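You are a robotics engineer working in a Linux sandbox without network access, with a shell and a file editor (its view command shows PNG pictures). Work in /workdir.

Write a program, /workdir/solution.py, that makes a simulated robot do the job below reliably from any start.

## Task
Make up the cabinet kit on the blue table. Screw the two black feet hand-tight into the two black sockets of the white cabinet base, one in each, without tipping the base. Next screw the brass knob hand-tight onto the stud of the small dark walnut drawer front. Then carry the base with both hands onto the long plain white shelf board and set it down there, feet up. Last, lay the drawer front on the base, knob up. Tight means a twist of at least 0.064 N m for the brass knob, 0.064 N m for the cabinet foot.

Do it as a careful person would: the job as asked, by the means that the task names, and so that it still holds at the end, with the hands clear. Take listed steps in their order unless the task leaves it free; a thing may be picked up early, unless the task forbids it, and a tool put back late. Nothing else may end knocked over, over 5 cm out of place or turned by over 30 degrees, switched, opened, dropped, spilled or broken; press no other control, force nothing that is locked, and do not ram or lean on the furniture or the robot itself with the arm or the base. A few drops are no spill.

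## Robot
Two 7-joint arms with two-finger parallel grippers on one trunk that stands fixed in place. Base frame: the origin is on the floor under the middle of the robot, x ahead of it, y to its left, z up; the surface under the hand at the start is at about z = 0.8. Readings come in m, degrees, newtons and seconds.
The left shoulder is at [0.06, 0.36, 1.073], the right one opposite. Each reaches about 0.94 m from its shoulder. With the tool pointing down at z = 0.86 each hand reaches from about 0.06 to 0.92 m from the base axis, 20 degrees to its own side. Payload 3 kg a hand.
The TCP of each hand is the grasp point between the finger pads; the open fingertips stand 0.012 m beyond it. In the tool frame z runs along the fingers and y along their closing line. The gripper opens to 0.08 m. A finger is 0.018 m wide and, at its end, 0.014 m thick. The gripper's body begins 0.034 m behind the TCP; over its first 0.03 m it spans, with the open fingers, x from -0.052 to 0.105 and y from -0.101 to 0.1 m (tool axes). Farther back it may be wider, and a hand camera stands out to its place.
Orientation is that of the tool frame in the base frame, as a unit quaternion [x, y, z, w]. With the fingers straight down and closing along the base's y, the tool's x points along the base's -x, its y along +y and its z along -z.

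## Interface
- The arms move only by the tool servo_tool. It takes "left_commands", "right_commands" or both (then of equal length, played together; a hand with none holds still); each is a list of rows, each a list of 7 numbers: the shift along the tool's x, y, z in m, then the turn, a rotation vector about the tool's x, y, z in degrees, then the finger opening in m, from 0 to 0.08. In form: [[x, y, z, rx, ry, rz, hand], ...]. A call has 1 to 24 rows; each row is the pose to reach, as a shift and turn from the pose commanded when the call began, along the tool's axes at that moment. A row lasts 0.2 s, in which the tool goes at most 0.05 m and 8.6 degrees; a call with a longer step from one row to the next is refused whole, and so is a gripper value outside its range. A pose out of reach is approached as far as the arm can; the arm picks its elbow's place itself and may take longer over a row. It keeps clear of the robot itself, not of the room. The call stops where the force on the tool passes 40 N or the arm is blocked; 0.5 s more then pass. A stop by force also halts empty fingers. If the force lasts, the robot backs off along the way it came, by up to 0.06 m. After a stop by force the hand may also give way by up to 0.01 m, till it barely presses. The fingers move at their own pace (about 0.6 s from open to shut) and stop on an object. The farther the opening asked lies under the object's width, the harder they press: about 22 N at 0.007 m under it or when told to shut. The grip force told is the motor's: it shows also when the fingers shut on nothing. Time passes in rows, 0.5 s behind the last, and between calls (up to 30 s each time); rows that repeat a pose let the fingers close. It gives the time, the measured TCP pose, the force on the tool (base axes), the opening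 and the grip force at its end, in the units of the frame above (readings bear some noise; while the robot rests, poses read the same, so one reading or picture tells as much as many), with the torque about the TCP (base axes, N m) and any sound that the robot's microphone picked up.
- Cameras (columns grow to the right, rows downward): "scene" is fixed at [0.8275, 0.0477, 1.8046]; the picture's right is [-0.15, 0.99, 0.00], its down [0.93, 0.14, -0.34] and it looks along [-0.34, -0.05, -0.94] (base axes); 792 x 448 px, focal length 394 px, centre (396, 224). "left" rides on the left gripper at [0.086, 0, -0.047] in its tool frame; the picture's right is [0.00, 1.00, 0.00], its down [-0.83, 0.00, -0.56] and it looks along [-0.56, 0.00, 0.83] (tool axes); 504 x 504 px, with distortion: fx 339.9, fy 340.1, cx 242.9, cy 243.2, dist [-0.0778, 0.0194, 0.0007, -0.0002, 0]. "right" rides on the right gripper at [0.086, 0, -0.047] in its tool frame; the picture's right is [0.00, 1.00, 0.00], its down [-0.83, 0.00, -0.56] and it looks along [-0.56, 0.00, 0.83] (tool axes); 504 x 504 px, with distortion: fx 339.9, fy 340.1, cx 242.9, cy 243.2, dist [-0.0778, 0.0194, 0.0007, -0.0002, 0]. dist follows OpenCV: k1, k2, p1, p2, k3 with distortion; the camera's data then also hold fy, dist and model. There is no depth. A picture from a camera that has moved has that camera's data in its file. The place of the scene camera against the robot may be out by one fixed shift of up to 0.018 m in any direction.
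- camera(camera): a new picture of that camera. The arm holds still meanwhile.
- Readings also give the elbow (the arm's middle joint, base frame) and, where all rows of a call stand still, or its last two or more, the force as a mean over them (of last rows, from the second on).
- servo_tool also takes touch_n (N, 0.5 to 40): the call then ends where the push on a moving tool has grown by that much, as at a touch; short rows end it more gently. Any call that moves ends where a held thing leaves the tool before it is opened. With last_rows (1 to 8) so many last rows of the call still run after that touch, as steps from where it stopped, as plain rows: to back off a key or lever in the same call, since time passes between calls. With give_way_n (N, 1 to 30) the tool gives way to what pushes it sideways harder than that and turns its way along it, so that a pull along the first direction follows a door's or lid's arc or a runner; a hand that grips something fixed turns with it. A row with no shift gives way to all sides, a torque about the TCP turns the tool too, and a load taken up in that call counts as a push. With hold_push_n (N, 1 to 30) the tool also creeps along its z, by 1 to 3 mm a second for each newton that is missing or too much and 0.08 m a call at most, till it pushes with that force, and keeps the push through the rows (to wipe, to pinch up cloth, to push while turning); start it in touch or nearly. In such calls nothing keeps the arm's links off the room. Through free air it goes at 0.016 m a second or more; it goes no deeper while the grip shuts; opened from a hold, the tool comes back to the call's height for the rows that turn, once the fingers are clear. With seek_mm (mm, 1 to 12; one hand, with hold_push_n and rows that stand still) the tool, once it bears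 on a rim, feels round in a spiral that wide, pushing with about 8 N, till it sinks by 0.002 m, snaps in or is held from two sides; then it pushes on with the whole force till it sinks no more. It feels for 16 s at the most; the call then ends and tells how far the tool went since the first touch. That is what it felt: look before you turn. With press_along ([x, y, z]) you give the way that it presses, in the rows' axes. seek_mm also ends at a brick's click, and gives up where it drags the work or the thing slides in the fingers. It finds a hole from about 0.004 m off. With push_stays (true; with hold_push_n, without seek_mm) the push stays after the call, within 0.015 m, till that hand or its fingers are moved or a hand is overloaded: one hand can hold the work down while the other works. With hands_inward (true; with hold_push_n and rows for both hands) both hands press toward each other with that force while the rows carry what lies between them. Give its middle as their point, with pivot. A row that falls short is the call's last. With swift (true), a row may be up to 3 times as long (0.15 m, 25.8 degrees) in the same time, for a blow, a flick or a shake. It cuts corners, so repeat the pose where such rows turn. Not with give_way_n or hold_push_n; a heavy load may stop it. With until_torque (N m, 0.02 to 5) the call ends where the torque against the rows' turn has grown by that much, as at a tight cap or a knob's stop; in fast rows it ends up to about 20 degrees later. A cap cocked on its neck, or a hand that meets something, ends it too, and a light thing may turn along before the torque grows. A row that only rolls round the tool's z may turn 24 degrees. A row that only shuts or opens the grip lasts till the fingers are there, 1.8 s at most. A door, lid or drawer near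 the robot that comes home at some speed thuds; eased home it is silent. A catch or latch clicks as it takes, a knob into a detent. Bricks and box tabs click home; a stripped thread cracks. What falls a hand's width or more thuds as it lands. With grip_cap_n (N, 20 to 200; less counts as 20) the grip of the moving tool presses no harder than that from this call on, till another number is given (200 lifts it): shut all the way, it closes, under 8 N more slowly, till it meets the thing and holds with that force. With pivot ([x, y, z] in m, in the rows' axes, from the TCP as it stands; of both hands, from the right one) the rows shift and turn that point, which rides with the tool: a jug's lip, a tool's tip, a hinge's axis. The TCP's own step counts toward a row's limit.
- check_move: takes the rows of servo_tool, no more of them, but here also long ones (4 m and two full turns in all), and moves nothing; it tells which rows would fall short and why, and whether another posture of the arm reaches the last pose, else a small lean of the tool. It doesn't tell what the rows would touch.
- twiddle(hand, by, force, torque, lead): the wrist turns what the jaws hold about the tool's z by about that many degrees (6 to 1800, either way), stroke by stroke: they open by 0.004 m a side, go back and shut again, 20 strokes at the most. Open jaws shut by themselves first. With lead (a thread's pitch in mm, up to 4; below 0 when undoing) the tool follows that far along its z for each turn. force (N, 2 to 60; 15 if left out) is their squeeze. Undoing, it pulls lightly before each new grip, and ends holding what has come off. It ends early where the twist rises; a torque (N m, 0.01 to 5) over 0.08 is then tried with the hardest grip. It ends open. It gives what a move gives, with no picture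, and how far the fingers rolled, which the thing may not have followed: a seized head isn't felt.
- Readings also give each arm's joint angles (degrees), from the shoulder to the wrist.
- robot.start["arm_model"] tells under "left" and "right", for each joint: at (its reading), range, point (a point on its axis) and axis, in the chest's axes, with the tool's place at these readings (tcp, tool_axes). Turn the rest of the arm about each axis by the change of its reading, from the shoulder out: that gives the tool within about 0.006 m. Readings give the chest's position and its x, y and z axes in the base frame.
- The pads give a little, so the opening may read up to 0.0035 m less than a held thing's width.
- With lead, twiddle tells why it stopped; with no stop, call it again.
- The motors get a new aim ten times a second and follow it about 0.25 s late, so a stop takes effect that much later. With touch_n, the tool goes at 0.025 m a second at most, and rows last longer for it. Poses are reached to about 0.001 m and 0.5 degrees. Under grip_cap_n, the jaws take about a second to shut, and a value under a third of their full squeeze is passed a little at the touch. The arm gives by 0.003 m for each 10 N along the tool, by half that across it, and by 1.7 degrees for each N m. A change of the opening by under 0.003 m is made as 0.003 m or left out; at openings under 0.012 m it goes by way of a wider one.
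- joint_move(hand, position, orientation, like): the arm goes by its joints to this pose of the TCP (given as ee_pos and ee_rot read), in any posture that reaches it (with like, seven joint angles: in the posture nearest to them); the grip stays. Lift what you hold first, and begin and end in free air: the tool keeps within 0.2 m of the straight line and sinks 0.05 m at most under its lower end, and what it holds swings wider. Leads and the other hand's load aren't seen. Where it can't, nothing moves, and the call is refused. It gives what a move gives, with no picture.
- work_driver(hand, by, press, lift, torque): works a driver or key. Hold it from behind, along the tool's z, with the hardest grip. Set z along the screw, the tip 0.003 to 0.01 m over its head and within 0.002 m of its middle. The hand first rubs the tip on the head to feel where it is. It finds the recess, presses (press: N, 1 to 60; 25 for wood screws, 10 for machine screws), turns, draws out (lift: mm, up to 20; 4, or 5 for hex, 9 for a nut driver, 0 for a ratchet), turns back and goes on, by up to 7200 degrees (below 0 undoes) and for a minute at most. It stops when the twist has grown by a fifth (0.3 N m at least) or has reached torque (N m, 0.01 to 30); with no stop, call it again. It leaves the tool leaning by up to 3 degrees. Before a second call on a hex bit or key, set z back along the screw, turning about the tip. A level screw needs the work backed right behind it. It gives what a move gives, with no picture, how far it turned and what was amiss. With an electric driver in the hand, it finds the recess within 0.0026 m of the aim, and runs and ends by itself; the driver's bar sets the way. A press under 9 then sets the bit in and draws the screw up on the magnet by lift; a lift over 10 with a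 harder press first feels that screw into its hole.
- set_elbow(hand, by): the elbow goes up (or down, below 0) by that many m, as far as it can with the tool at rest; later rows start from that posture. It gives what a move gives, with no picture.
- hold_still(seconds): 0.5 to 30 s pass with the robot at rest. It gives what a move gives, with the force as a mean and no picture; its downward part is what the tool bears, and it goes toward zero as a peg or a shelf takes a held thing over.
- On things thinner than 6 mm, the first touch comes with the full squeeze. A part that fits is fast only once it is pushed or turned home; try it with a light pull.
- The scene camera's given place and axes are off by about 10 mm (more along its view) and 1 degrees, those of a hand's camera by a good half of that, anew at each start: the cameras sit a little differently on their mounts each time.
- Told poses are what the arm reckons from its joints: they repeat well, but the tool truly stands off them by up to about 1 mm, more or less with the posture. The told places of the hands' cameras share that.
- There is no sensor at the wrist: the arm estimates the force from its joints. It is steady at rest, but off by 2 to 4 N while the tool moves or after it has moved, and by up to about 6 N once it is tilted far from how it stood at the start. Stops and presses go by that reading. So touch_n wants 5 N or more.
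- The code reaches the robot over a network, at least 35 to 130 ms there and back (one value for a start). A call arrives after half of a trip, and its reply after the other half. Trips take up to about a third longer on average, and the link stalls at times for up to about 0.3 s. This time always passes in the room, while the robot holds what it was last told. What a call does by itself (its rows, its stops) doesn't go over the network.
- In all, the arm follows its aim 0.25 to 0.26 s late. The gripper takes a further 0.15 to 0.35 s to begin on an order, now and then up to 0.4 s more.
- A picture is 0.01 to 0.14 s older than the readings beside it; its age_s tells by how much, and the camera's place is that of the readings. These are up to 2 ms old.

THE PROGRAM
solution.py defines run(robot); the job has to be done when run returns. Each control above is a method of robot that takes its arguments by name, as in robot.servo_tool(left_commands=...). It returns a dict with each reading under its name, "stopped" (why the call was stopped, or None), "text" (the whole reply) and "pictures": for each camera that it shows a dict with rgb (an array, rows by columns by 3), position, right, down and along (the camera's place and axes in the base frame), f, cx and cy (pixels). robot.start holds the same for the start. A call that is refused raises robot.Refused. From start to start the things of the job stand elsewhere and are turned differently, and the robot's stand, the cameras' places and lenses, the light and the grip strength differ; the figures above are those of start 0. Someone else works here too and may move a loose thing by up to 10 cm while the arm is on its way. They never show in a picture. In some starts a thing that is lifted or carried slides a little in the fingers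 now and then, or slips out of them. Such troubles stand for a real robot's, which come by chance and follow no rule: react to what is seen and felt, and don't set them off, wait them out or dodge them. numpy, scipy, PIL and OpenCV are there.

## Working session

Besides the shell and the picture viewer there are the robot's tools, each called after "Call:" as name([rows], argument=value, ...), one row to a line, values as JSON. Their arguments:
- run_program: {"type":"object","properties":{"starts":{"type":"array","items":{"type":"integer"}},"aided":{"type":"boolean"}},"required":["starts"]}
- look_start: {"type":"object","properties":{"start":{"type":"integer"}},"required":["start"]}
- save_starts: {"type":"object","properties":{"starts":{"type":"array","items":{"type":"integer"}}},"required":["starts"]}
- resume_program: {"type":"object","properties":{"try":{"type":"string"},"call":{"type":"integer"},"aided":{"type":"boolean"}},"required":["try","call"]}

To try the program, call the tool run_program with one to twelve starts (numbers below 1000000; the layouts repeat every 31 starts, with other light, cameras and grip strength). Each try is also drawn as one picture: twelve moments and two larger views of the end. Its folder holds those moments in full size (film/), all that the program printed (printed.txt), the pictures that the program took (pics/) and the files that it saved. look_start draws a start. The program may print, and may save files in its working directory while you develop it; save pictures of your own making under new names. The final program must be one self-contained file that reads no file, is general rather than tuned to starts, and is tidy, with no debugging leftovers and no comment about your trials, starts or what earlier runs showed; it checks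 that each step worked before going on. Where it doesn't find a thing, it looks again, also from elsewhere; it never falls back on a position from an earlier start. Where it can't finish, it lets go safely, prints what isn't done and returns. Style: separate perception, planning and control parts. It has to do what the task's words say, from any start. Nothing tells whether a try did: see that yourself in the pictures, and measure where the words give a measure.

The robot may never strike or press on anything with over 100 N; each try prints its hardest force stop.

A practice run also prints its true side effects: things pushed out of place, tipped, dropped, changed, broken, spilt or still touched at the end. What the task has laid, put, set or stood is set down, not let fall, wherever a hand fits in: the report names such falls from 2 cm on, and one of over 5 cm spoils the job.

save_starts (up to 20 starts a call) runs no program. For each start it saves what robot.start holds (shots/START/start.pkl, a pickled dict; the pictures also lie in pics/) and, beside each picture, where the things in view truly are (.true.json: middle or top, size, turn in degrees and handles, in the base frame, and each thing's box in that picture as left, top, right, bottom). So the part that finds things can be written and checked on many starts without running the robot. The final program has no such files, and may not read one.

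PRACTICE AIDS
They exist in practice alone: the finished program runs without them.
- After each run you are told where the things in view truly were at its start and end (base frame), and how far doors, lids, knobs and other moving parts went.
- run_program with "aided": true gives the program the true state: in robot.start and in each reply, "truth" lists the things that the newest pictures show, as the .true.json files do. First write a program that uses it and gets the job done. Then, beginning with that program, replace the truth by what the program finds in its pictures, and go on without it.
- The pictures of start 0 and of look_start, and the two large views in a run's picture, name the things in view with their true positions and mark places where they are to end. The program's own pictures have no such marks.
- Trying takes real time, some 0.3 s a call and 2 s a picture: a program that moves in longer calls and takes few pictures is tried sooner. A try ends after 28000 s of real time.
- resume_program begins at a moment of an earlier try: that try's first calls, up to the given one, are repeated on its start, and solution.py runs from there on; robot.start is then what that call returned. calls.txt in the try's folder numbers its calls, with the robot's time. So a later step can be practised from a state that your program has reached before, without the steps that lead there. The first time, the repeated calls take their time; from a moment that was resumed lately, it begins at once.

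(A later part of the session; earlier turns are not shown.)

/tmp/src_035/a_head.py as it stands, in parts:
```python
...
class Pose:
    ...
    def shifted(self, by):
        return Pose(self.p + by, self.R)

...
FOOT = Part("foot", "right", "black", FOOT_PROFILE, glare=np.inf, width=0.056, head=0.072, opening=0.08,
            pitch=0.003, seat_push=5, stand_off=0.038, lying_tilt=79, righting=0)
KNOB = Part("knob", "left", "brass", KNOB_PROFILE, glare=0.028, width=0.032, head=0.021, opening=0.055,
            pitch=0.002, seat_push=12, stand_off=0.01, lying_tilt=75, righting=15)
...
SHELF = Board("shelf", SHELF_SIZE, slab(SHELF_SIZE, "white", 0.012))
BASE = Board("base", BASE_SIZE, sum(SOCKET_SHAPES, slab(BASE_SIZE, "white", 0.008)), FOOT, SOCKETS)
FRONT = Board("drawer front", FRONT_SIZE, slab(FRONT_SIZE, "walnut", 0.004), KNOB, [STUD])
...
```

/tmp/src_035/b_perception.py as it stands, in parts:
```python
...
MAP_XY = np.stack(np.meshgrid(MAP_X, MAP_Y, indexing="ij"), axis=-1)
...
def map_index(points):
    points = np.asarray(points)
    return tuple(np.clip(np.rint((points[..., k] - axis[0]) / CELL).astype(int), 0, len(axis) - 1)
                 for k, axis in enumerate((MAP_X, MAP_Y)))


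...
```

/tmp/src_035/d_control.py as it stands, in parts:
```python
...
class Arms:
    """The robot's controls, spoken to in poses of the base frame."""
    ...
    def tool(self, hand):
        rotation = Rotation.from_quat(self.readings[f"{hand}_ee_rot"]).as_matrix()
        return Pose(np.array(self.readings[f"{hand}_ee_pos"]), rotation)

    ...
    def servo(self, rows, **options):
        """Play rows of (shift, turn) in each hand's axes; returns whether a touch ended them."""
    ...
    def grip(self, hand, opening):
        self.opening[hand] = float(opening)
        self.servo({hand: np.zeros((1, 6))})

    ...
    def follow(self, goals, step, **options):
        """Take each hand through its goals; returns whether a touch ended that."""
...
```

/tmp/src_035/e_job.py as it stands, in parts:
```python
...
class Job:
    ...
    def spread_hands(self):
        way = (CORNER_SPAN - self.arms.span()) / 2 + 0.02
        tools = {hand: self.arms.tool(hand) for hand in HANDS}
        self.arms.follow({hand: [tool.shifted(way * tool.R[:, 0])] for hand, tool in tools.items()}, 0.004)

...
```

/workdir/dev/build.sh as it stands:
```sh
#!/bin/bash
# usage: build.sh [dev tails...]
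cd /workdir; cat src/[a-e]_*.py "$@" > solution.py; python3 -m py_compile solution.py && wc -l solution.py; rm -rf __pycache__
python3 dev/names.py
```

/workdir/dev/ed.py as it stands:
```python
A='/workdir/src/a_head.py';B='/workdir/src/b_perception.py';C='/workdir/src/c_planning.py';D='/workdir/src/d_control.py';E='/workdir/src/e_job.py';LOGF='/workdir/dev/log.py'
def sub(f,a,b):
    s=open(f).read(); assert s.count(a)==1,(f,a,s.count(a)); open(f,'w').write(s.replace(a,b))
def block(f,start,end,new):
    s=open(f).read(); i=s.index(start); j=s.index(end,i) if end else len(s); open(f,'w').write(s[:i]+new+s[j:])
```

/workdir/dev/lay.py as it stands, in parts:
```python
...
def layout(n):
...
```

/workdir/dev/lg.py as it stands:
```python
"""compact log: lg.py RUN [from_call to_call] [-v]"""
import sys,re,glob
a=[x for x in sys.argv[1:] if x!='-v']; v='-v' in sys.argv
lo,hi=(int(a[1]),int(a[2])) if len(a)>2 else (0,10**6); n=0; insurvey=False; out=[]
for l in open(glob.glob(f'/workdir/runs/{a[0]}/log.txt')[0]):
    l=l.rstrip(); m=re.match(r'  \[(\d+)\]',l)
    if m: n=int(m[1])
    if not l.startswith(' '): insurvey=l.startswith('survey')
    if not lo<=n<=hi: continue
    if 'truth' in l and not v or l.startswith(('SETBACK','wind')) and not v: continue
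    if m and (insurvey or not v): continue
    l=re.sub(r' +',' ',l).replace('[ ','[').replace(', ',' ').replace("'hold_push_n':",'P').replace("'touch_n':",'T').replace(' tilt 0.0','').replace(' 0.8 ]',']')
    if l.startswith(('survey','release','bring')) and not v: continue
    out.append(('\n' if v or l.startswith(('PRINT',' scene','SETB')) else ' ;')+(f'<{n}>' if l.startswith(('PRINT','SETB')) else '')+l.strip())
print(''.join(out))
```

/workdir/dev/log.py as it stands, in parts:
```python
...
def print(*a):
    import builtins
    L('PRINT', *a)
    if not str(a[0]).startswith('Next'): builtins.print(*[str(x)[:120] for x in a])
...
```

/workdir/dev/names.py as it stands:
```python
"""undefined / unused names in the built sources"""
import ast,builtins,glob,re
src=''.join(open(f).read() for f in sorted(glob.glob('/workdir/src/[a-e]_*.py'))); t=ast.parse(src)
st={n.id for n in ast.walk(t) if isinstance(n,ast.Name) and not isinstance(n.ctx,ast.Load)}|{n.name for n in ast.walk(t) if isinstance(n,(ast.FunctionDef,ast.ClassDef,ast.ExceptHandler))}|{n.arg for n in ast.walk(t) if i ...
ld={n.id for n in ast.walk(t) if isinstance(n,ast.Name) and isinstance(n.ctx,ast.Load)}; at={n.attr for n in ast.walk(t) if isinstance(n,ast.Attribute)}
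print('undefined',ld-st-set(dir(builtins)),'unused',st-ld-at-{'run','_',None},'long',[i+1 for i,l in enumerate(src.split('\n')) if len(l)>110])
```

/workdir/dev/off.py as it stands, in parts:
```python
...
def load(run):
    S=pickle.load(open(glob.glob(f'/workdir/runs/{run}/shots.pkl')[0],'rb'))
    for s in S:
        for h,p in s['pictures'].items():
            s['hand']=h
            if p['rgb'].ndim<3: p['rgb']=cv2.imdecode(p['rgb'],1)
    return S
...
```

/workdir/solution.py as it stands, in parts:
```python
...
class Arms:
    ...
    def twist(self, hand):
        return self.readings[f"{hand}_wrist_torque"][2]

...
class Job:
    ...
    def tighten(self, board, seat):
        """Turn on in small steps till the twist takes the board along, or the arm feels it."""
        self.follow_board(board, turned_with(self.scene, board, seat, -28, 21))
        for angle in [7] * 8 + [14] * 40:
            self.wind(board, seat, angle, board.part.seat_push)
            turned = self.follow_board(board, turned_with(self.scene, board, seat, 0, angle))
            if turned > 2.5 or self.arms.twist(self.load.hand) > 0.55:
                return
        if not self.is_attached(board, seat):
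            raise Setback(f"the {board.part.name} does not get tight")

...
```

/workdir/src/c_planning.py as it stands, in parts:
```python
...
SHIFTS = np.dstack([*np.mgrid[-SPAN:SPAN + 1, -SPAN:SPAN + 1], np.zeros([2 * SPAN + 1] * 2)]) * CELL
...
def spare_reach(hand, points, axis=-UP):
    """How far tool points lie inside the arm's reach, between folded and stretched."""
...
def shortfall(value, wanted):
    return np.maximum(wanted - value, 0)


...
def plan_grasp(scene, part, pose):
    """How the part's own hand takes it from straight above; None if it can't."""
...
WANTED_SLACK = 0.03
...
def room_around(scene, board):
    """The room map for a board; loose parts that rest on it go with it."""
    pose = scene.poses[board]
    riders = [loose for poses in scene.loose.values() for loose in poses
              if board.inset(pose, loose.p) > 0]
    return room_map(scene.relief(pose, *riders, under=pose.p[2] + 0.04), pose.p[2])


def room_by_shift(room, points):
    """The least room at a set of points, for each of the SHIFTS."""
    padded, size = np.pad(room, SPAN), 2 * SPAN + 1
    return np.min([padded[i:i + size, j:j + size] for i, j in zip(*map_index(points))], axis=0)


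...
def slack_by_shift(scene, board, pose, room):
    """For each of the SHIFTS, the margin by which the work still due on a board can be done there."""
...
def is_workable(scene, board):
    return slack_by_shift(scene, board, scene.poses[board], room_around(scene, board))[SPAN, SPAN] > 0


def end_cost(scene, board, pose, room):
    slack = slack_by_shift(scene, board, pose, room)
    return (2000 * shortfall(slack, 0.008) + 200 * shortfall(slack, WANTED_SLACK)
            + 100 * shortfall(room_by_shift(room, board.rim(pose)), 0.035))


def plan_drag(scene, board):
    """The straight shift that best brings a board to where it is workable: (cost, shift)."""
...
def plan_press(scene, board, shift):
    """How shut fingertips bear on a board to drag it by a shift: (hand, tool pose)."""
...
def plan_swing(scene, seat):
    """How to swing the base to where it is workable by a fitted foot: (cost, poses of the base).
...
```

```bash
cd /workdir/dev; cat > /tmp/e.py <<'EOF'
from ed import *
sub(C, '''def end_cost(scene, board, pose, room):
    slack = slack_by_shift(scene, board, pose, room)
    return (2000 * shortfall(slack, 0.008) + 200 * shortfall(slack, WANTED_SLACK)
            + 100 * shortfall(room_by_shift(room, board.rim(pose)), 0.035))
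''', '''def end_cost(scene, board, pose, room):
    """For each of the SHIFTS, how bad a place it is for a board: cramped, or across the table's joint."""
    slack, rim = slack_by_shift(scene, board, pose, room), board.rim(pose)
    return (2000 * shortfall(slack, 0.008) + 200 * shortfall(slack, WANTED_SLACK)
            + 100 * shortfall(room_by_shift(room, rim), 0.035)
            + 80 * shortfall(room_by_shift(scene.from_joint, rim), 0.015))
''')
EOF
python3 - < /tmp/e.py; ../dev/build.sh dev/log.py; cat lay.py; cat > t35.py <<'EOF'
from lay import *
for n in range(31):
    sc=layout(n); jy=sc.loose[KNOB][0].p[1]+0.12; sc.from_joint=np.abs(MAP_XY[...,1]-jy)
    seat=max((0,1),key=lambda k:spare_reach('right',sc.seat(BASE,k).p)); sc.fitted[BASE]=[seat]; feet=sc.loose[FOOT]
    sc.loose[FOOT]=[max(feet,key=lambda p:p.p[0])]; c,P=plan_swing(sc,seat); sc.poses[BASE]=P[-1]; sc.loose[FOOT]=[]; sc.fitted[BASE]=[0,1]; o=[n,round(c,1),round(sc.poses[FRONT].yaw)]
    over=lambda: round(1000*(FRONT.rim(sc.poses[FRONT])[:,1].max()-jy))
    o+=['over',over()]
    if not is_workable(sc,FRONT):
        c,sh=plan_drag(sc,FRONT); pr=plan_press(sc,FRONT,sh); sc.poses[FRONT]=sc.poses[FRONT].shifted(sh); o+=['drag',round(c,1),sh[:2],pr and pr[0],is_workable(sc,FRONT),'over',over(),'room',round(1000*room_around(sc,FRONT)[map_index(FRONT.rim(sc.poses[FRONT]))].min()),plan_grasp(sc,KNOB,sc.loose[KNOB][0]) is not None]
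        sc.loose[KNOB]=[]; sc.fitted[FRONT]=[0]; print(*o,is_workable(sc,BASE))
EOF
python3 t35.py
```

```text
1923 solution.py
undefined set() unused {'__matmul__', '__init__', '__post_init__'} long []
from off import *
import json
def layout(n):
    T={}
    for f in glob.glob(f'/workdir/shots/{n}/pics/*.true.json'):
        d=json.load(open(f)); d=d if isinstance(d,list) else [v for v in d.values() if isinstance(v,list)][0]
        for t in d:
            c=t.get('centre',t.get('middle'))
            if c and 'size' in t: T[(t['name'],tuple(c))]=dict(t,centre=c)
    g=lambda nm:[level_pose(t['centre'],0.8,t['yaw']) for t in T.values() if nm in t['name']]
    sc=Scene()
    off=(g('knob')[0].p-[0.65,0.2,0.8]) if g('knob') else (g('moisture')[0].p-[0.591,0.415,0.8])
    for b in BOARDS: sc.poses[b]=g(b.name)[0]
    sc.loose={FOOT:[Pose(np.array([x,-0.2,0.8])+off) for x in (0.63,0.78)],KNOB:[Pose(np.array([0.65,0.2,0.8])+off)]}
    for c,s in (((0.591,0.415),(0.12,0.06)),((0.56,0.6),(0.24,0.2)),((0.34,0.42),(0.045,0.22)),((1.15,0),(0.4,2)),((0.0,0),(0.4,2))):
        fill_map(sc.clutter,np.array([[c[0]+a*s[0]/2,c[1]+b*s[1]/2,0] for a in (-1,1) for b in (-1,1)])+off,1)
    return sc
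0 2.0 175 over 3 drag 0.5 [-0.012 -0.024] left True over -21 room 52 True True
2 2.4 29 over 41 drag 2.2 [-0.052  0.   ] left True over 41 room 36 True True
5 2.3 177 over 11 drag 2.4 [-0.064  0.028] left True over 39 room 37 True True
6 2.3 53 over 44 drag 2.5 [-0.06   0.024] left True over 68 room 37 True True
11 2.0 -136 over 54 drag 1.8 [-0.036  0.004] left True over 58 room 37 True True
12 2.7 -174 over -3 drag 2.0 [-0.024  0.04 ] left True over 37 room 43 True True
14 2.1 -175 over 12 drag 1.7 [0.    0.024] left True over 36 room 39 True True
18 2.3 101 over 14 drag 1.6 [-0.016  0.024] left True over 38 room 46 True True
20 2.3 -65 over 18 drag 1.6 [-0.016  0.02 ] left True over 38 room 53 True True
23 2.0 172 over 18 drag 1.6 [-0.016  0.02 ] left True over 38 room 40 True True
26 2.1 122 over 32 drag 2.3 [-0.056  0.004] left True over 36 room 46 True True
```

```bash
cd /workdir; cat > dev/x3.py <<'EOF'


def run(robot):
    arms = Arms(robot); arms.opening['left'] = 0.0; h = 'left'
    t0 = arms.tool(h); out = []
    for y in [*np.arange(0.303, 0.262, -0.003), *np.arange(0.264, 0.335, 0.003), *np.arange(0.332, 0.28, -0.003)]:
        n = 0; yaw = None
        for k in range(3):
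            try:
                if k == 0: arms.follow({h: [Pose(np.array([0.795, y, arms.tool(h).p[2]]), t0.R)]}, 0.003)
                else: arms.servo({h: [[0, 0, 0, 0, 0, a] for a in (6, 12, 18, 24, 30, 24, 18, 12, 6, 0)]}, hold_push_n=5)
            except Setback as e: n += 1
        fr = [t for t in arms.readings.get('truth', []) if 'front' in t['name']]
        out.append(f"{y:.3f}:{n}" + (f"({fr[0]['centre'][1]},{fr[0]['yaw']:.0f},{fr[0].get('tilt')})" if fr and (n or len(out) % 10 == 0) else ''))
    print(*out)
EOF
dev/build.sh dev/x3.py
```

```text
1845 solution.py
undefined set() unused {'__matmul__', '__init__', '__post_init__'} long []
```

Call:
resume_program(try="036_start138", call=139, aided=true)

```text
start 138: the program ran to its end; ended at 612 s after 168 calls; force stops 0; side effects: knob front is still touched; picture: runs/037_start138/film.png
truly, at the start (base frame, m): upturned cabinet base middle [0.75, 0.0, 0.815], turned 180.0 degrees; walnut drawer front middle [0.792, 0.281, 0.809], turned -175.0 degrees; white cabinet shelf middle [0.4, 0.0, 0.808], turned 90.0 degrees; brass knob middle [0.7, 0.2, 0.814], turned 90.0 degrees; cabinet foot middle [0.68, -0.2, 0.839], turned 90.0 degrees; meter power button middle [0.67, 0.415, 0.836], slid to -0.0 (shut 0.0, open 0.003); moisture meter middle [0.641, 0.415, 0.814], turned 90.0 degrees; cabinet foot middle [0.83, -0.2, 0.839], turned 90.0 degrees; nail batten middle [0.39, 0.42, 0.819], turned 92.0 degrees; cordless driver battery middle [0.688, 0.57, 0.83], turned 90.0 degrees; cordless driver middle [0.58, 0.587, 0.83], turned 90.0 degrees
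truly, at the end (base frame, m): upturned cabinet base middle [0.726, -0.016, 0.815], turned 93.0 degrees; walnut drawer front middle [0.854, 0.244, 0.809], turned 159.0 degrees; white cabinet shelf middle [0.4, 0.0, 0.808], turned 90.0 degrees; brass knob middle [0.854, 0.244, 0.834], turned -171.0 degrees; meter power button middle [0.67, 0.415, 0.836], slid to -0.0 (shut 0.0, open 0.003); moisture meter middle [0.641, 0.415, 0.814], turned 90.0 degrees; cabinet foot middle [0.722, 0.074, 0.869], turned -161.0 degrees; cordless driver battery middle [0.688, 0.57, 0.83], turned 90.0 degrees; fence lock lever middle [0.562, -0.715, 0.852], turned to -0.0 degrees (shut 0.0, open 70.0); cordless driver middle [0.58, 0.587, 0.83], turned 90.0 degrees; table fence middle [0.585, -0.711, 0.82], slid to 0.0 (shut 0.0, open 0.42); driver trigger middle [0.57, 0.605, 0.83], slid to -0.0 (shut 0.0, open 0.008); cabinet foot middle [0.73, -0.106, 0.869], turned -88.0 degrees; nail batten middle [0.39, 0.42, 0.819], turned 92.0 degrees
truly, parts that move: meter power button slides from 0 (shut) to 3 (open) mm: -0 at the start, -0 to -0 on the way, -0 at the end; third castor fork turns from 0 (shut) to 360 (open) degrees: 0 at the start, 0 to 0 on the way, 0 at the end; third castor wheel turns from 0 (shut) to 360 (open) degrees: -0 at the start, -0 to -0 on the way, -0 at the end; second castor fork turns from 0 (shut) to 360 (open) degrees: 0 at the start, 0 to 0 on the way, 0 at the end; second castor wheel turns from 0 (shut) to 360 (open) degrees: -0 at the start, -0 to -0 on the way, -0 at the end; table fence slides from 0 (shut) to 420 (open) mm: 0 at the start, 0 to 0 on the way, 0 at the end; fence lock lever turns from 0 (shut) to 70 (open) degrees: -0 at the start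, -0 to -0 on the way, -0 at the end; driver trigger slides from 0 (shut) to 8 (open) mm: -0 at the start, -0 to -0 on the way, -0 at the end
0.303:0(0.303,-175,0) 0.300:0 0.297:0 0.294:0 0.291:1(0.269,173,0) 0.288:0 0.285:0 0.282:0 0.279:0 0.276:0 0.273:0(0.247,177,0) 0.270:0 0.267:0 0.264:0 0.264:0 0.267:0 0.270:0 0.273:0 0.276:0 0.279:0 0.282:0(0.256,180,0) 0.285:0 0.288:0 0.291:0 0.294:0 0.297:0 0.300:0 0.303:0 0.306:0 0.309:0 0.312:0(0.277,-180,0) 0.315:0 0.318:0 0.321:0 0.324:0 0.327:0 0.330:0 0.333:0 0.332:0 0.329:0 0.326:0(0.28,172,0) 0.323:0 0.320:0 0.317:0 0.314:0 0.311:0 0.308:0 0.305:0 0.302:0 0.299:0 0.296:0(0.255,160,0) 0.293:0 0.290:0 0.287:0 0.284:0 0.281:0
```

```bash
cd /workdir; cat > dev/x3.py <<'EOF'


def run(robot):
    arms = Arms(robot); arms.opening['left'] = 0.0; h = 'left'
    t0 = arms.tool(h); out = []
    def front(): return [t for t in arms.readings.get('truth', []) if 'front' in t['name']][0]
    off = t0.p - [*front()['centre'][:2], 0]
    for y in [0.303, 0.302, 0.304, 0.306, 0.308, 0.311, 0.314, 0.317, 0.32, 0.324, 0.33, 0.32, 0.312, 0.307, 0.303, 0.301, 0.299, 0.296, 0.293, 0.29, 0.286, 0.282, 0.29, 0.3, 0.303]:
        n = 0
        for k in range(9):
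            try:
                if k == 0: arms.grip(h, 0.055)
                elif k == 1: arms.follow({h: [Pose(off + [*front()['centre'][:2], 0], t0.R)]}, 0.003)
                elif k == 2: arms.grip(h, 0)
                elif k == 3: arms.follow({h: [Pose(off + [0.795, y, 0], t0.R)]}, 0.002)
                else: arms.servo({h: [[0, 0, 0, 0, 0, a] for a in (7, 14, 21, 28, 35, 42, 35, 28, 21, 14, 7, 0) * 2]}, hold_push_n=5)
            except Setback as e: n += 1; out.append('<' + str(e)[30:60] + '>')
        fr = front()
        out.append(f"{y:.3f}:{n}({fr['centre'][1]},{fr['yaw']:.0f})")
    print(*out)
EOF
dev/build.sh dev/x3.py
```

```text
1850 solution.py
undefined set() unused {'__matmul__', '__init__', '__post_init__'} long []
```

Call:
resume_program(try="036_start138", call=139, aided=true)

```text
start 138: the program ran to its end; ended at 1077 s after 225 calls; force stops 1, the hardest at 40 N; side effects: front knob is still touched; picture: runs/038_start138/film.png
truly, at the start (base frame, m): upturned cabinet base middle [0.75, 0.0, 0.815], turned 180.0 degrees; walnut drawer front middle [0.792, 0.281, 0.809], turned -175.0 degrees; white cabinet shelf middle [0.4, 0.0, 0.808], turned 90.0 degrees; brass knob middle [0.7, 0.2, 0.814], turned 90.0 degrees; cabinet foot middle [0.68, -0.2, 0.839], turned 90.0 degrees; meter power button middle [0.67, 0.415, 0.836], slid to -0.0 (shut 0.0, open 0.003); moisture meter middle [0.641, 0.415, 0.814], turned 90.0 degrees; cabinet foot middle [0.83, -0.2, 0.839], turned 90.0 degrees; nail batten middle [0.39, 0.42, 0.819], turned 92.0 degrees; cordless driver battery middle [0.688, 0.57, 0.83], turned 90.0 degrees; cordless driver middle [0.58, 0.587, 0.83], turned 90.0 degrees
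truly, at the end (base frame, m): upturned cabinet base middle [0.726, -0.016, 0.815], turned 93.0 degrees; walnut drawer front middle [0.796, 0.304, 0.809], turned 53.0 degrees; white cabinet shelf middle [0.4, 0.0, 0.808], turned 90.0 degrees; brass knob middle [0.796, 0.304, 0.835], turned -164.0 degrees; moisture meter middle [0.641, 0.415, 0.814], turned 90.0 degrees; cabinet foot middle [0.722, 0.074, 0.869], turned -161.0 degrees; cordless driver battery middle [0.688, 0.57, 0.83], turned 90.0 degrees; fence lock lever middle [0.562, -0.715, 0.852], turned to -0.0 degrees (shut 0.0, open 70.0); cordless driver middle [0.58, 0.587, 0.83], turned 90.0 degrees; driver trigger middle [0.57, 0.605, 0.83], slid to -0.0 (shut 0.0, open 0.008); table fence middle [0.585, -0.711, 0.82], slid to 0.0 (shut 0.0, open 0.42); cabinet foot middle [0.73, -0.106, 0.869], turned -88.0 degrees; nail batten middle [0.39, 0.42, 0.819], turned 92.0 degrees
truly, parts that move: meter power button slides from 0 (shut) to 3 (open) mm: -0 at the start, -0 to -0 on the way, -0 at the end; fence lock lever turns from 0 (shut) to 70 (open) degrees: -0 at the start, -0 to -0 on the way, -0 at the end; driver trigger slides from 0 (shut) to 8 (open) mm: -0 at the start, -0 to -0 on the way, -0 at the end; table fence slides from 0 (shut) to 420 (open) mm: 0 at the start, 0 to 0 on the way, 0 at the end; driver chuck turns from 0 (shut) to 360 (open) degrees: -0 at the start, -0 to -0 on the way, -0 at the end
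0.303:0(0.303,-175) <the force on the tool passed i> 0.302:1(0.298,180) 0.304:0(0.304,174) 0.306:0(0.306,167) 0.308:0(0.308,165) 0.311:0(0.311,160) 0.314:0(0.314,153) 0.317:0(0.318,149) 0.320:0(0.32,142) 0.324:0(0.323,137) 0.330:0(0.331,118) 0.320:0(0.319,115) 0.312:0(0.312,116) 0.307:0(0.307,104) 0.303:0(0.304,102) 0.301:0(0.302,99) 0.299:0(0.299,94) 0.296:0(0.297,90) 0.293:0(0.293,85) 0.290:0(0.29,77) 0.286:0(0.287,73) 0.282:0(0.281,63) 0.290:0(0.29,59) 0.300:0(0.3,54) 0.303:0(0.304,53)
```

```bash
cd /workdir; python3 - <<'EOF'
s=open('dev/x3.py').read()
s=s.replace("else: arms.servo({h: [[0, 0, 0, 0, 0, a] for a in (7, 14, 21, 28, 35, 42, 35, 28, 21, 14, 7, 0) * 2]}, hold_push_n=5)","else: arms.servo({h: [[0.0007 * np.sin(a), 0.0007 * (np.cos(a) - 1), 0, 0, 0, 2 * np.sin(a)] for a in np.linspace(0, 4 * np.pi, 25)[1:]]}, hold_push_n=5)")
s=s.replace("[0.303, 0.302, 0.304, 0.306, 0.308, 0.311, 0.314, 0.317, 0.32, 0.324, 0.33, 0.32, 0.312, 0.307, 0.303, 0.301, 0.299, 0.296, 0.293, 0.29, 0.286, 0.282, 0.29, 0.3, 0.303]","[0.312, 0.316, 0.320, 0.314, 0.310, 0.308, 0.306, 0.304, 0.303, 0.302, 0.301, 0.3, 0.297, 0.294, 0.29, 0.285]")
open('dev/x3.py','w').write(s)
EOF
dev/build.sh dev/x3.py
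```

```text
1850 solution.py
undefined set() unused {'__post_init__', '__init__', '__matmul__'} long []
```

Call:
resume_program(try="036_start138", call=139, aided=true)

```text
start 138: the program ran to its end; ended at 788 s after 144 calls; force stops 0; side effects: front knob is still touched; picture: runs/039_start138/film.png
truly, at the start (base frame, m): upturned cabinet base middle [0.75, 0.0, 0.815], turned 180.0 degrees; walnut drawer front middle [0.792, 0.281, 0.809], turned -175.0 degrees; white cabinet shelf middle [0.4, 0.0, 0.808], turned 90.0 degrees; brass knob middle [0.7, 0.2, 0.814], turned 90.0 degrees; cabinet foot middle [0.68, -0.2, 0.839], turned 90.0 degrees; meter power button middle [0.67, 0.415, 0.836], slid to -0.0 (shut 0.0, open 0.003); moisture meter middle [0.641, 0.415, 0.814], turned 90.0 degrees; cabinet foot middle [0.83, -0.2, 0.839], turned 90.0 degrees; nail batten middle [0.39, 0.42, 0.819], turned 92.0 degrees; cordless driver battery middle [0.688, 0.57, 0.83], turned 90.0 degrees; cordless driver middle [0.58, 0.587, 0.83], turned 90.0 degrees
truly, at the end (base frame, m): upturned cabinet base middle [0.726, -0.016, 0.815], turned 93.0 degrees; walnut drawer front middle [0.795, 0.286, 0.809], turned -168.0 degrees; white cabinet shelf middle [0.4, 0.0, 0.808], turned 90.0 degrees; brass knob middle [0.795, 0.286, 0.834], turned -163.0 degrees; moisture meter middle [0.641, 0.415, 0.814], turned 90.0 degrees; cabinet foot middle [0.722, 0.074, 0.869], turned -161.0 degrees; cordless driver battery middle [0.688, 0.57, 0.83], turned 90.0 degrees; fence lock lever middle [0.562, -0.715, 0.852], turned to -0.0 degrees (shut 0.0, open 70.0); cordless driver middle [0.58, 0.587, 0.83], turned 90.0 degrees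; table fence middle [0.585, -0.711, 0.82], slid to 0.0 (shut 0.0, open 0.42); driver trigger middle [0.57, 0.605, 0.83], slid to -0.0 (shut 0.0, open 0.008); cabinet foot middle [0.73, -0.106, 0.869], turned -88.0 degrees; nail batten middle [0.39, 0.42, 0.819], turned 92.0 degrees
truly, parts that move: meter power button slides from 0 (shut) to 3 (open) mm: -0 at the start, -0 to -0 on the way, -0 at the end; fence lock lever turns from 0 (shut) to 70 (open) degrees: -0 at the start, -0 to -0 on the way, -0 at the end; driver trigger slides from 0 (shut) to 8 (open) mm: -0 at the start, -0 to -0 on the way, -0 at the end; table fence slides from 0 (shut) to 420 (open) mm: 0 at the start, 0 to 0 on the way, 0 at the end; driver chuck turns from 0 (shut) to 360 (open) degrees: -0 at the start, -0 to -0 on the way, -0 at the end
0.312:0(0.313,-175) 0.316:0(0.316,-174) 0.320:0(0.321,-174) 0.314:0(0.314,-173) 0.310:0(0.311,-174) 0.308:0(0.306,-173) 0.306:0(0.305,-173) 0.304:0(0.304,-172) 0.303:0(0.302,-173) 0.302:0(0.301,-173) 0.301:0(0.301,-174) 0.300:0(0.301,-174) 0.297:0(0.297,-173) 0.294:0(0.294,-171) 0.290:0(0.29,-171) 0.285:0(0.286,-168)
```

```bash
cd /workdir; sed -n 62,80p dev/log.py; cat > dev/basedrop.py <<'EOF'


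_init = Job.__init__
def _i(self, robot):
    _init(self, robot); self.scene.fitted[BASE] = [0, 1]; self.scene.fitted[FRONT] = [0]; JOB.append(self)
JOB = []; Job.__init__ = _i
_bear = Arms.bear; DONE = []
def bear(self, before, after, count, squeeze):
    x = (self.tool('left').p[0] + self.tool('right').p[0]) / 2
    if not DONE and x < JOB[0].scene.poses[SHELF].p[0] + 0.225:
        DONE.append(1); self.spread_hands(); return
    _bear(self, before, after, count, squeeze)
Arms.bear = bear
EOF
dev/build.sh dev/log.py dev/basedrop.py; cd dev; for r in 036_start149 036_start143; do python3 lg.py $r -v | grep -B7 "^carry_base" | grep "^\[" | tail -1 | cut -c1-60; done
```

```text
        L('    seat err', mm(p - q), 'by board', mm(scene.seat(board, seat).p - q))
    else: L('    seat-board', mm(p - scene.seat(board, seat).p))
    return p
_td = Arms.touch_down
def touch_down(self, hand, z):
    h = _td(self, hand, z); L('    touch', mm(h)); return h
Arms.touch_down = touch_down
_rs = read_scene
def read_scene(views, scene):
    t = _time.process_time(); m = _rs(views, scene)
    L('  scene', [x.name for x in m], round(_time.process_time() - t, 1), 's', *[f"| {b.name} {p.p} {p.yaw:.1f} tilt {p.tilt:.1f}" for b, p in scene.poses.items()], *[f"| {k.name} {p.p} tilt {p.tilt:.0f} like {likeness(views, k, p):.2f}" for k, ps in scene.loose.items() for p in ps])
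    return m
def _wrap(name):
    f = getattr(Job, name)
    def g(self, *a, **k):
        L(name, *[getattr(x, 'name', x) for x in a if isinstance(x, (Board, Part, str, int, float))])
        try: r = f(self, *a, **k)
        except Setback as e: L('SETBACK in', name, e); raise
        if name == 'is_attached': L('    ->', r)
1936 solution.py
undefined set() unused {'__matmul__', '__init__', '__post_init__'} long []
[131] t 261.0 1 l [0.79 0.2567 0.8935] roll -116/-98 lean 0.
[135] t 269.4 1 l [0.791 0.3077 0.8925] roll -116/-97 lean 0
```

Call:
resume_program(try="036_start149", call=131, aided=true)

```text
start 149: the program crashed; ended at 305 s after 24 calls; force stops 0; side effects: none; picture: runs/040_start149/film.png
truly, at the start (base frame, m): upturned cabinet base middle [0.75, -0.05, 0.815], turned -180.0 degrees; walnut drawer front middle [0.789, 0.259, 0.809], turned 101.0 degrees; white cabinet shelf middle [0.387, -0.068, 0.808], turned 99.0 degrees; meter power button middle [0.67, 0.365, 0.836], slid to -0.0 (shut 0.0, open 0.003); brass knob middle [0.7, 0.15, 0.814], turned 90.0 degrees; moisture meter middle [0.641, 0.365, 0.814], turned 90.0 degrees; cabinet foot middle [0.68, -0.25, 0.839], turned 90.0 degrees; nail batten middle [0.39, 0.37, 0.819], turned 92.0 degrees; cordless driver battery middle [0.688, 0.52, 0.83], turned 90.0 degrees; cabinet foot middle [0.83, -0.25, 0.839], turned 90.0 degrees; rubber mallet middle [0.305, 0.56, 0.829], turned -90.0 degrees
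truly, at the end (base frame, m): upturned cabinet base middle [0.567, -0.06, 0.828], turned 96.0 degrees; walnut drawer front middle [0.789, 0.257, 0.809], turned 94.0 degrees; white cabinet shelf middle [0.387, -0.068, 0.808], turned 99.0 degrees; cabinet foot middle [0.583, -0.148, 0.882], turned -84.0 degrees; cabinet foot middle [0.563, 0.03, 0.881], turned -156.0 degrees; nail batten middle [0.39, 0.37, 0.819], turned 92.0 degrees; moisture meter middle [0.641, 0.365, 0.814], turned 90.0 degrees; meter power button middle [0.67, 0.365, 0.836], slid to -0.0 (shut 0.0, open 0.003); brass knob middle [0.789, 0.257, 0.832], turned -58.0 degrees; third castor fork middle [1.015, -0.432, 0.768], turned to 0.0 degrees (shut 0.0, open 360.0); rubber mallet middle [0.305, 0.56, 0.829], turned -90.0 degrees
truly, parts that move: meter power button slides from 0 (shut) to 3 (open) mm: -0 at the start, -0 to -0 on the way, -0 at the end; third castor fork turns from 0 (shut) to 360 (open) degrees: 0 at the start, 0 to 0 on the way, 0 at the end; third castor wheel turns from 0 (shut) to 360 (open) degrees: -0 at the start, -0 to -0 on the way, -0 at the end; second castor fork turns from 0 (shut) to 360 (open) degrees: 0 at the start, 0 to 0 on the way, 0 at the end; second castor wheel turns from 0 (shut) to 360 (open) degrees: -0 at the start, -0 to -0 on the way, -0 at the end; table fence slides from 0 (shut) to 420 (open) mm: 0 at the start, 0 to 0 on the way, 0 at the end; first nail slides from 0 (shut) to 20 (open) mm: 0 at the start, 0 to 0 on the way, 0 at the end; second nail slides from 0 (shut) to 20 (open) mm: 0 at the start, 0 to 0 on the way, 0 at the end
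Traceback (most recent call last):
  File "solution.py", line 1921, in run
    try: _run(robot)
         ~~~~^^^^^^^
  File "solution.py", line 1821, in run
    action()
    ~~~~~~^^
  File "solution.py", line 1908, in g
    try: r = f(self, *a, **k)
             ~^^^^^^^^^^^^^^^
  File "solution.py", line 1792, in carry_base
    arms.bear(before, after, 8 if before is after else 4, squeeze)
    ~~~~~~~~~^^^^^^^^^^^^^^^^^^^^^^^^^^^^^^^^^^^^^^^^^^^^^^^^^^^^^
  File "solution.py", line 1934, in bear
    DONE.append(1); self.spread_hands(); return
                    ^^^^^^^^^^^^^^^^^
AttributeError: 'Arms' object has no attribute 'spread_hands'
```

```bash
cd /workdir/dev; python3 st.py 040; python3 lg.py 040_start149 -v | grep -E "scene|PRINT|truth base|AGAIN|span" | sed -E 's/ l \[.* span/ span/' | cut -c1-170 | tail -62
```

```text
040_start149 CARRY | min like 0  
truth base [0.708 -0.065 0.815] 93.0 0
scene [] 3.4 s | shelf [0.3884 -0.0672] 98.9 | base [0.7089 -0.0633] 93.4 | drawer front [0.7886 0.2576] 94.5
<10>PRINT Next: carry the base onto the shelf.
truth base [0.707 -0.065 0.815] 93.0 0
[18] t 296.5 8 {P 24} span 0.2970
truth base [0.706 -0.064 0.83] 93.0 1
[19] t 297.8 4 {P 24} span 0.2971
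truth base [0.707 -0.063 0.851] 93.0 0
[20] t 299.2 4 {P 24} span 0.2969
truth base [0.661 -0.064 0.851] 93.0 0
[21] t 300.5 4 {P 24} span 0.2969
truth base [0.615 -0.065 0.851] 94.0 1
[22] t 301.9 4 {P 24} span 0.2967
truth base [0.57 -0.064 0.849] 95.0 1
[23] t 303.2 4 {P 24} span 0.2970
truth base [0.567 -0.06 0.828] 96.0 7
```

```bash
cd /workdir; sed -i 's/self.spread_hands(); return/JOB[0].spread_hands(); return/' dev/basedrop.py; dev/build.sh dev/log.py dev/basedrop.py
```

```text
1936 solution.py
undefined set() unused {'__matmul__', '__post_init__', '__init__'} long []
```

Call:
resume_program(try="036_start149", call=131, aided=true)

```text
start 149: the program ran to its end; ended at 516 s after 125 calls; force stops 0; side effects: none; picture: runs/041_start149/film.png
truly, at the start (base frame, m): upturned cabinet base middle [0.75, -0.05, 0.815], turned -180.0 degrees; walnut drawer front middle [0.789, 0.259, 0.809], turned 101.0 degrees; white cabinet shelf middle [0.387, -0.068, 0.808], turned 99.0 degrees; meter power button middle [0.67, 0.365, 0.836], slid to -0.0 (shut 0.0, open 0.003); brass knob middle [0.7, 0.15, 0.814], turned 90.0 degrees; moisture meter middle [0.641, 0.365, 0.814], turned 90.0 degrees; cabinet foot middle [0.68, -0.25, 0.839], turned 90.0 degrees; nail batten middle [0.39, 0.37, 0.819], turned 92.0 degrees; cordless driver battery middle [0.688, 0.52, 0.83], turned 90.0 degrees; cabinet foot middle [0.83, -0.25, 0.839], turned 90.0 degrees; rubber mallet middle [0.305, 0.56, 0.829], turned -90.0 degrees
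truly, at the end (base frame, m): upturned cabinet base middle [0.395, -0.066, 0.831], turned 95.0 degrees; walnut drawer front middle [0.396, -0.067, 0.843], turned 5.0 degrees; white cabinet shelf middle [0.387, -0.068, 0.808], turned 99.0 degrees; first nail middle [0.392, 0.31, 0.854], slid to 0.0 (shut 0.0, open 0.02); nail batten middle [0.39, 0.37, 0.819], turned 92.0 degrees; cordless driver middle [0.58, 0.537, 0.83], turned 90.0 degrees; meter power button middle [0.67, 0.365, 0.836], slid to -0.0 (shut 0.0, open 0.003); moisture meter middle [0.641, 0.365, 0.814], turned 90.0 degrees; rubber mallet middle [0.305, 0.56, 0.829], turned -90.0 degrees; cordless driver battery middle [0.688, 0.52, 0.83], turned 90.0 degrees; cabinet foot middle [0.402, -0.156, 0.885], turned -86.0 degrees; table fence middle [0.585, -0.761, 0.82], slid to 0.0 (shut 0.0, open 0.42); cabinet foot middle [0.388, 0.023, 0.885], turned -158.0 degrees; brass knob middle [0.396, -0.067, 0.866], turned -147.0 degrees
truly, parts that move: meter power button slides from 0 (shut) to 3 (open) mm: -0 at the start, -0 to -0 on the way, -0 at the end; table fence slides from 0 (shut) to 420 (open) mm: 0 at the start, 0 to 0 on the way, 0 at the end; first nail slides from 0 (shut) to 20 (open) mm: 0 at the start, 0 to 0 on the way, 0 at the end; second nail slides from 0 (shut) to 20 (open) mm: 0 at the start, 0 to 0 on the way, 0 at the end; third castor fork turns from 0 (shut) to 360 (open) degrees: 0 at the start, 0 to 0 on the way, 0 at the end; third castor wheel turns from 0 (shut) to 360 (open) degrees: -0 at the start, -0 to -0 on the way, -0 at the end; second castor fork turns from 0 (shut) to 360 (open) degrees: 0 at the start, 0 to 0 on the way, 0 at the end; second castor wheel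 turns from 0 (shut) to 360 (open) degrees: -0 at the start, -0 to -0 on the way, -0 at the end
Setback: the base is not between the hands
Setback: the base is not where it was
The job is done.
```

```bash
cd /workdir/dev; python3 st.py 041; python3 lg.py 041_start149 -v | grep -E "scene|PRINT|truth base|AGAIN|span|^swing|^drag" | sed -E 's/ l \[.* span/ span/' | cut -c1-170 | tail -n +16 | head -60
```

```text
041_start149 CARRY <25 Setback: the base is not between the hands> CARRY RETIG -0 5 RETIG <91 AGAIN FAILED base 0.4 [-40.7 -14.   -0.4]> <91 Setback: the base is not where it was> LAY_F t0.3 | min base 0.5 foot 0.56 like 0  
truth base [0.567 -0.061 0.828] 96.0 7
<25>PRINT Setback: the base is not between the hands
scene [] 5.5 s | shelf [0.3873 -0.0675] 99.1 | base [0.5659 -0.0606 0.8126] -83.7 tilt 6.4 | drawer front [0.7899 0.2581] 94.1
<36>PRINT Next: carry the base onto the shelf.
truth base [0.565 -0.061 0.828] 96.0 6
[44] t 345.1 8 {P 24} span 0.2970
truth base [0.563 -0.06 0.837] 96.0 3
[45] t 346.4 4 {P 24} span 0.2970
truth base [0.563 -0.059 0.851] 95.0 0
[46] t 347.8 4 {P 24} span 0.2969
truth base [0.519 -0.061 0.851] 96.0 1
[47] t 349.1 4 {P 24} span 0.2971
truth base [0.475 -0.063 0.852] 97.0 0
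[48] t 350.5 4 {P 24} span 0.2969
truth base [0.431 -0.065 0.851] 98.0 0
[49] t 352.0 4 {P 24} span 0.2970
truth base [0.388 -0.067 0.851] 99.0 0
[50] t 353.5 4 {P 24} span 0.2971
truth base [0.388 -0.068 0.842] 99.0 0
[51] t 354.8 4 {P 24} span 0.2973
truth base [0.388 -0.067 0.834] 99.0 0
[52] t 356.2 4 {P 24} span 0.2974
truth base [0.387 -0.067 0.831] 99.0 0
[53] t 357.5 4 {P 11} span 0.2976
truth base [0.387 -0.068 0.831] 99.0 0
scene [] 7.5 s | shelf [0.3876 -0.0675] 99.1 | base [0.3879 -0.0674 0.816 ] -80.4 | drawer front [0.7878 0.2581] 94.3
<65>PRINT Next: tighten a foot of the base.
truth base [0.395 -0.066 0.831] 95.0 0
scene [] 8.0 s | shelf [0.3877 -0.0677] 99.1 | base [0.3951 -0.066 0.816 ] -84.7 | drawer front [0.7859 0.2577] 94.3
<84>PRINT Next: tighten a foot of the base.
AGAIN FAILED base 0.4 [-40.7 -14. -0.4]
<91>PRINT Setback: the base is not where it was
scene [] 7.1 s | shelf [0.3876 -0.0675] 99.0 | base [0.3953 -0.0664 0.816 ] -85.1 | drawer front [0.7856 0.2576] 94.1
<104>PRINT Next: lay the drawer front on the base.
scene [] 8.3 s | shelf [0.3873 -0.068] 99.1 | base [0.3958 -0.0662 0.816 ] -85.0 | drawer front [0.3955 -0.0658 0.834 ] 6.7
<125>PRINT The job is done.
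```

```bash
cd /workdir/dev; python3 - <<'EOF'
import glob,re
for f in sorted(glob.glob('/workdir/runs/0[234]*/log.txt')):
    L=open(f).read().split('\n'); st=[]; t=0; last={}
    for l in L:
        if m:=re.match(r'  \[(\d+)\] t ([\d.]+)',l): t=m[2]
        if re.match(r'(take|drag|carry_base|mate|tighten|lay_front|swing|stand_up)',l): st.append(l.strip())
        if 'PRINT Setback' in l and 'not where' in l: print(f.split('/')[-2],t,st[-2:],l[15:])
        if l.startswith('  scene'):
            cur={m[1]:[float(x) for x in m[2].split()][:2] for m in re.finditer(r'\| (shelf|base|drawer front|knob) \[(.*?)\]',l)}
            for k in cur:
                if k in last and (d:=((cur[k][0]-last[k][0])**2+(cur[k][1]-last[k][1])**2)**.5)>0.02:
                    rel=' '.join(st)
                    if not ((k=='base' and ('base' in rel or 'swing' in rel)) or (k in('drawer front',) and 'front' in rel) or (k=='knob' and 'knob' in rel)): print('   MOVED',f.split('/')[-2],t,k,round(d,3),st[:2])
            last=cur; st=[]
EOF
```

```text
   MOVED 020_start0 405.0 base 0.187 ['lay_front', 'take left knob']
020_start0 427.3 ['take right foot', 'tighten base 1'] the base is not where it was
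   MOVED 020_start0 442.0 drawer front 0.426 ['carry_base', 'swing 1']
020_start0 449.8 ['swing 1', 'take right foot'] the foot is not where it was
   MOVED 020_start2 380.9 shelf 0.081 ['lay_front', 'take left knob']
   MOVED 020_start2 380.9 base 0.099 ['lay_front', 'take left knob']
022_start37 203.1 ['drag drawer front left'] the drawer front is not where it was
023_start44 231.0 ['take left knob', 'mate drawer front 0'] the drawer front is not where it was
   MOVED 028_start53 58.8 drawer front 0.075 ['take right foot', 'take left knob']
   MOVED 028_start54 373.4 base 0.046 ['stand_up knob', 'take left knob']
   MOVED 028_start55 54.7 drawer front 0.083 ['take right foot', 'take left knob']
029_start84 216.7 ['take left knob', 'mate drawer front 0'] the drawer front is not where it was
029_start88 407.9 ['take right foot', 'tighten base 0'] the base is not where it was
030_start13 93.5 ['take left knob'] the knob is not where it was
030_start13 160.0 ['take left knob'] the knob is not where it was
030_start13 181.1 ['take left knob'] the knob is not where it was
030_start13 202.5 ['take left knob'] the knob is not where it was
030_start13 223.4 ['take left knob'] the knob is not where it was
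030_start13 244.7 ['take left knob'] the knob is not where it was
030_start9 95.8 ['take left knob'] the knob is not where it was
030_start9 162.6 ['take left knob'] the knob is not where it was
030_start9 230.0 ['take left knob'] the knob is not where it was
030_start9 297.4 ['take left knob'] the knob is not where it was
031_start9 65.1 ['take left knob'] the knob is not where it was
031_start9 88.4 ['take left knob'] the knob is not where it was
031_start9 111.9 ['take left knob'] the knob is not where it was
031_start9 135.8 ['take left knob'] the knob is not where it was
031_start9 162.9 ['stand_up knob', 'take left knob'] the knob is not where it was
031_start9 189.6 ['stand_up knob', 'take left knob'] the knob is not where it was
031_start9 212.6 ['take left knob'] the knob is not where it was
031_start9 239.7 ['stand_up knob', 'take left knob'] the knob is not where it was
031_start9 262.0 ['take left knob'] the knob is not where it was
041_start149 436.3 ['take right foot', 'tighten base 1'] the base is not where it was
```

```bash
cd /workdir/dev; python3 - <<'EOF'
import glob,re,numpy as np
R={'base':[], 'drawer':[]}; B={'base':[], 'drawer':[]}
for f in sorted(glob.glob('/workdir/runs/03[56]*/log.txt')):
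    k=None; seq=[]
    for l in open(f):
        if l.startswith('tighten'): k=l.split()[1]; seq=[]
        if m:=re.match(r'    turned (\S+) Tz (\S+)',l): seq.append(float(m[2]))
        if l.startswith('    rel') and k: R[k].append(seq[-1]); B[k].append(seq[0]); k=None
for k in R: print(k,len(R[k]),'last',np.min(R[k]),np.mean(R[k]).round(2),np.max(R[k]),'first',np.mean(B[k]).round(2),np.std(B[k]).round(2))
EOF
cat > /tmp/e.py <<'EOF'
from ed import *
sub(E, '''            if turned > 2.5 or self.arms.twist(self.load.hand) > 0.55:
                return
''', '''            twist = self.arms.twist(self.load.hand)
            if turned > 2.5 or twist > 0.55:
                print(f"The {board.part.name} is tight, at about {twist:.1f} N m.")
                return
''')
EOF
python3 - < /tmp/e.py; cd ..; dev/build.sh; grep -n -i -E "start [0-9]|trial|earlier|debug|todo|truth|pickle|open\(" solution.py; tail -25 solution.py
```

```text
base 52 last 0.19 0.52 0.99 first 0.16 0.13
drawer 17 last 0.13 0.29 0.45 first 0.11 0.07
1832 solution.py
undefined set() unused {'__init__', '__post_init__', '__matmul__'} long []
        hand, grasp, release = required(plan_laying(scene), "take the drawer front to the base")
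        self.take(hand, KNOB, scene.shape(FRONT), scene.poses[FRONT], grasp)
        self.set_down(release, facing=scene.poses[BASE].yaw + 90)


def run(robot):
    """Look at the table, do the next step that is due, and so on till none is left."""
    job, setbacks_in_a_row = Job(robot), 0
    for _ in range(MAX_ROUNDS):
        try:
            job.survey(thorough=setbacks_in_a_row > 1)
            if not job.steps_left():
                break
            words, action = job.steps_left()[0]
            print(f"Next: {words}.")
            action()
            setbacks_in_a_row = 0
        except (Setback, *MISREADINGS) as setback:
            print(f"Setback: {setback}")
            setbacks_in_a_row += 1
            job.let_go()
    with suppress(Setback):
        job.arms.travel(PARKED)
    left = [words for words, _ in job.steps_left()]
    print("Not done: " + "; ".join(left) + "." if left else "The job is done.")
```

```bash
cd /workdir; cat src/[a-e]_*.py | cmp - solution.py && md5sum solution.py; cp solution.py /tmp/final_a.py; rm -rf /tmp/src_final_a; cp -r src /tmp/src_final_a
```

```text
0f2cbb8a72196066b04114109b5626fa  solution.py
```

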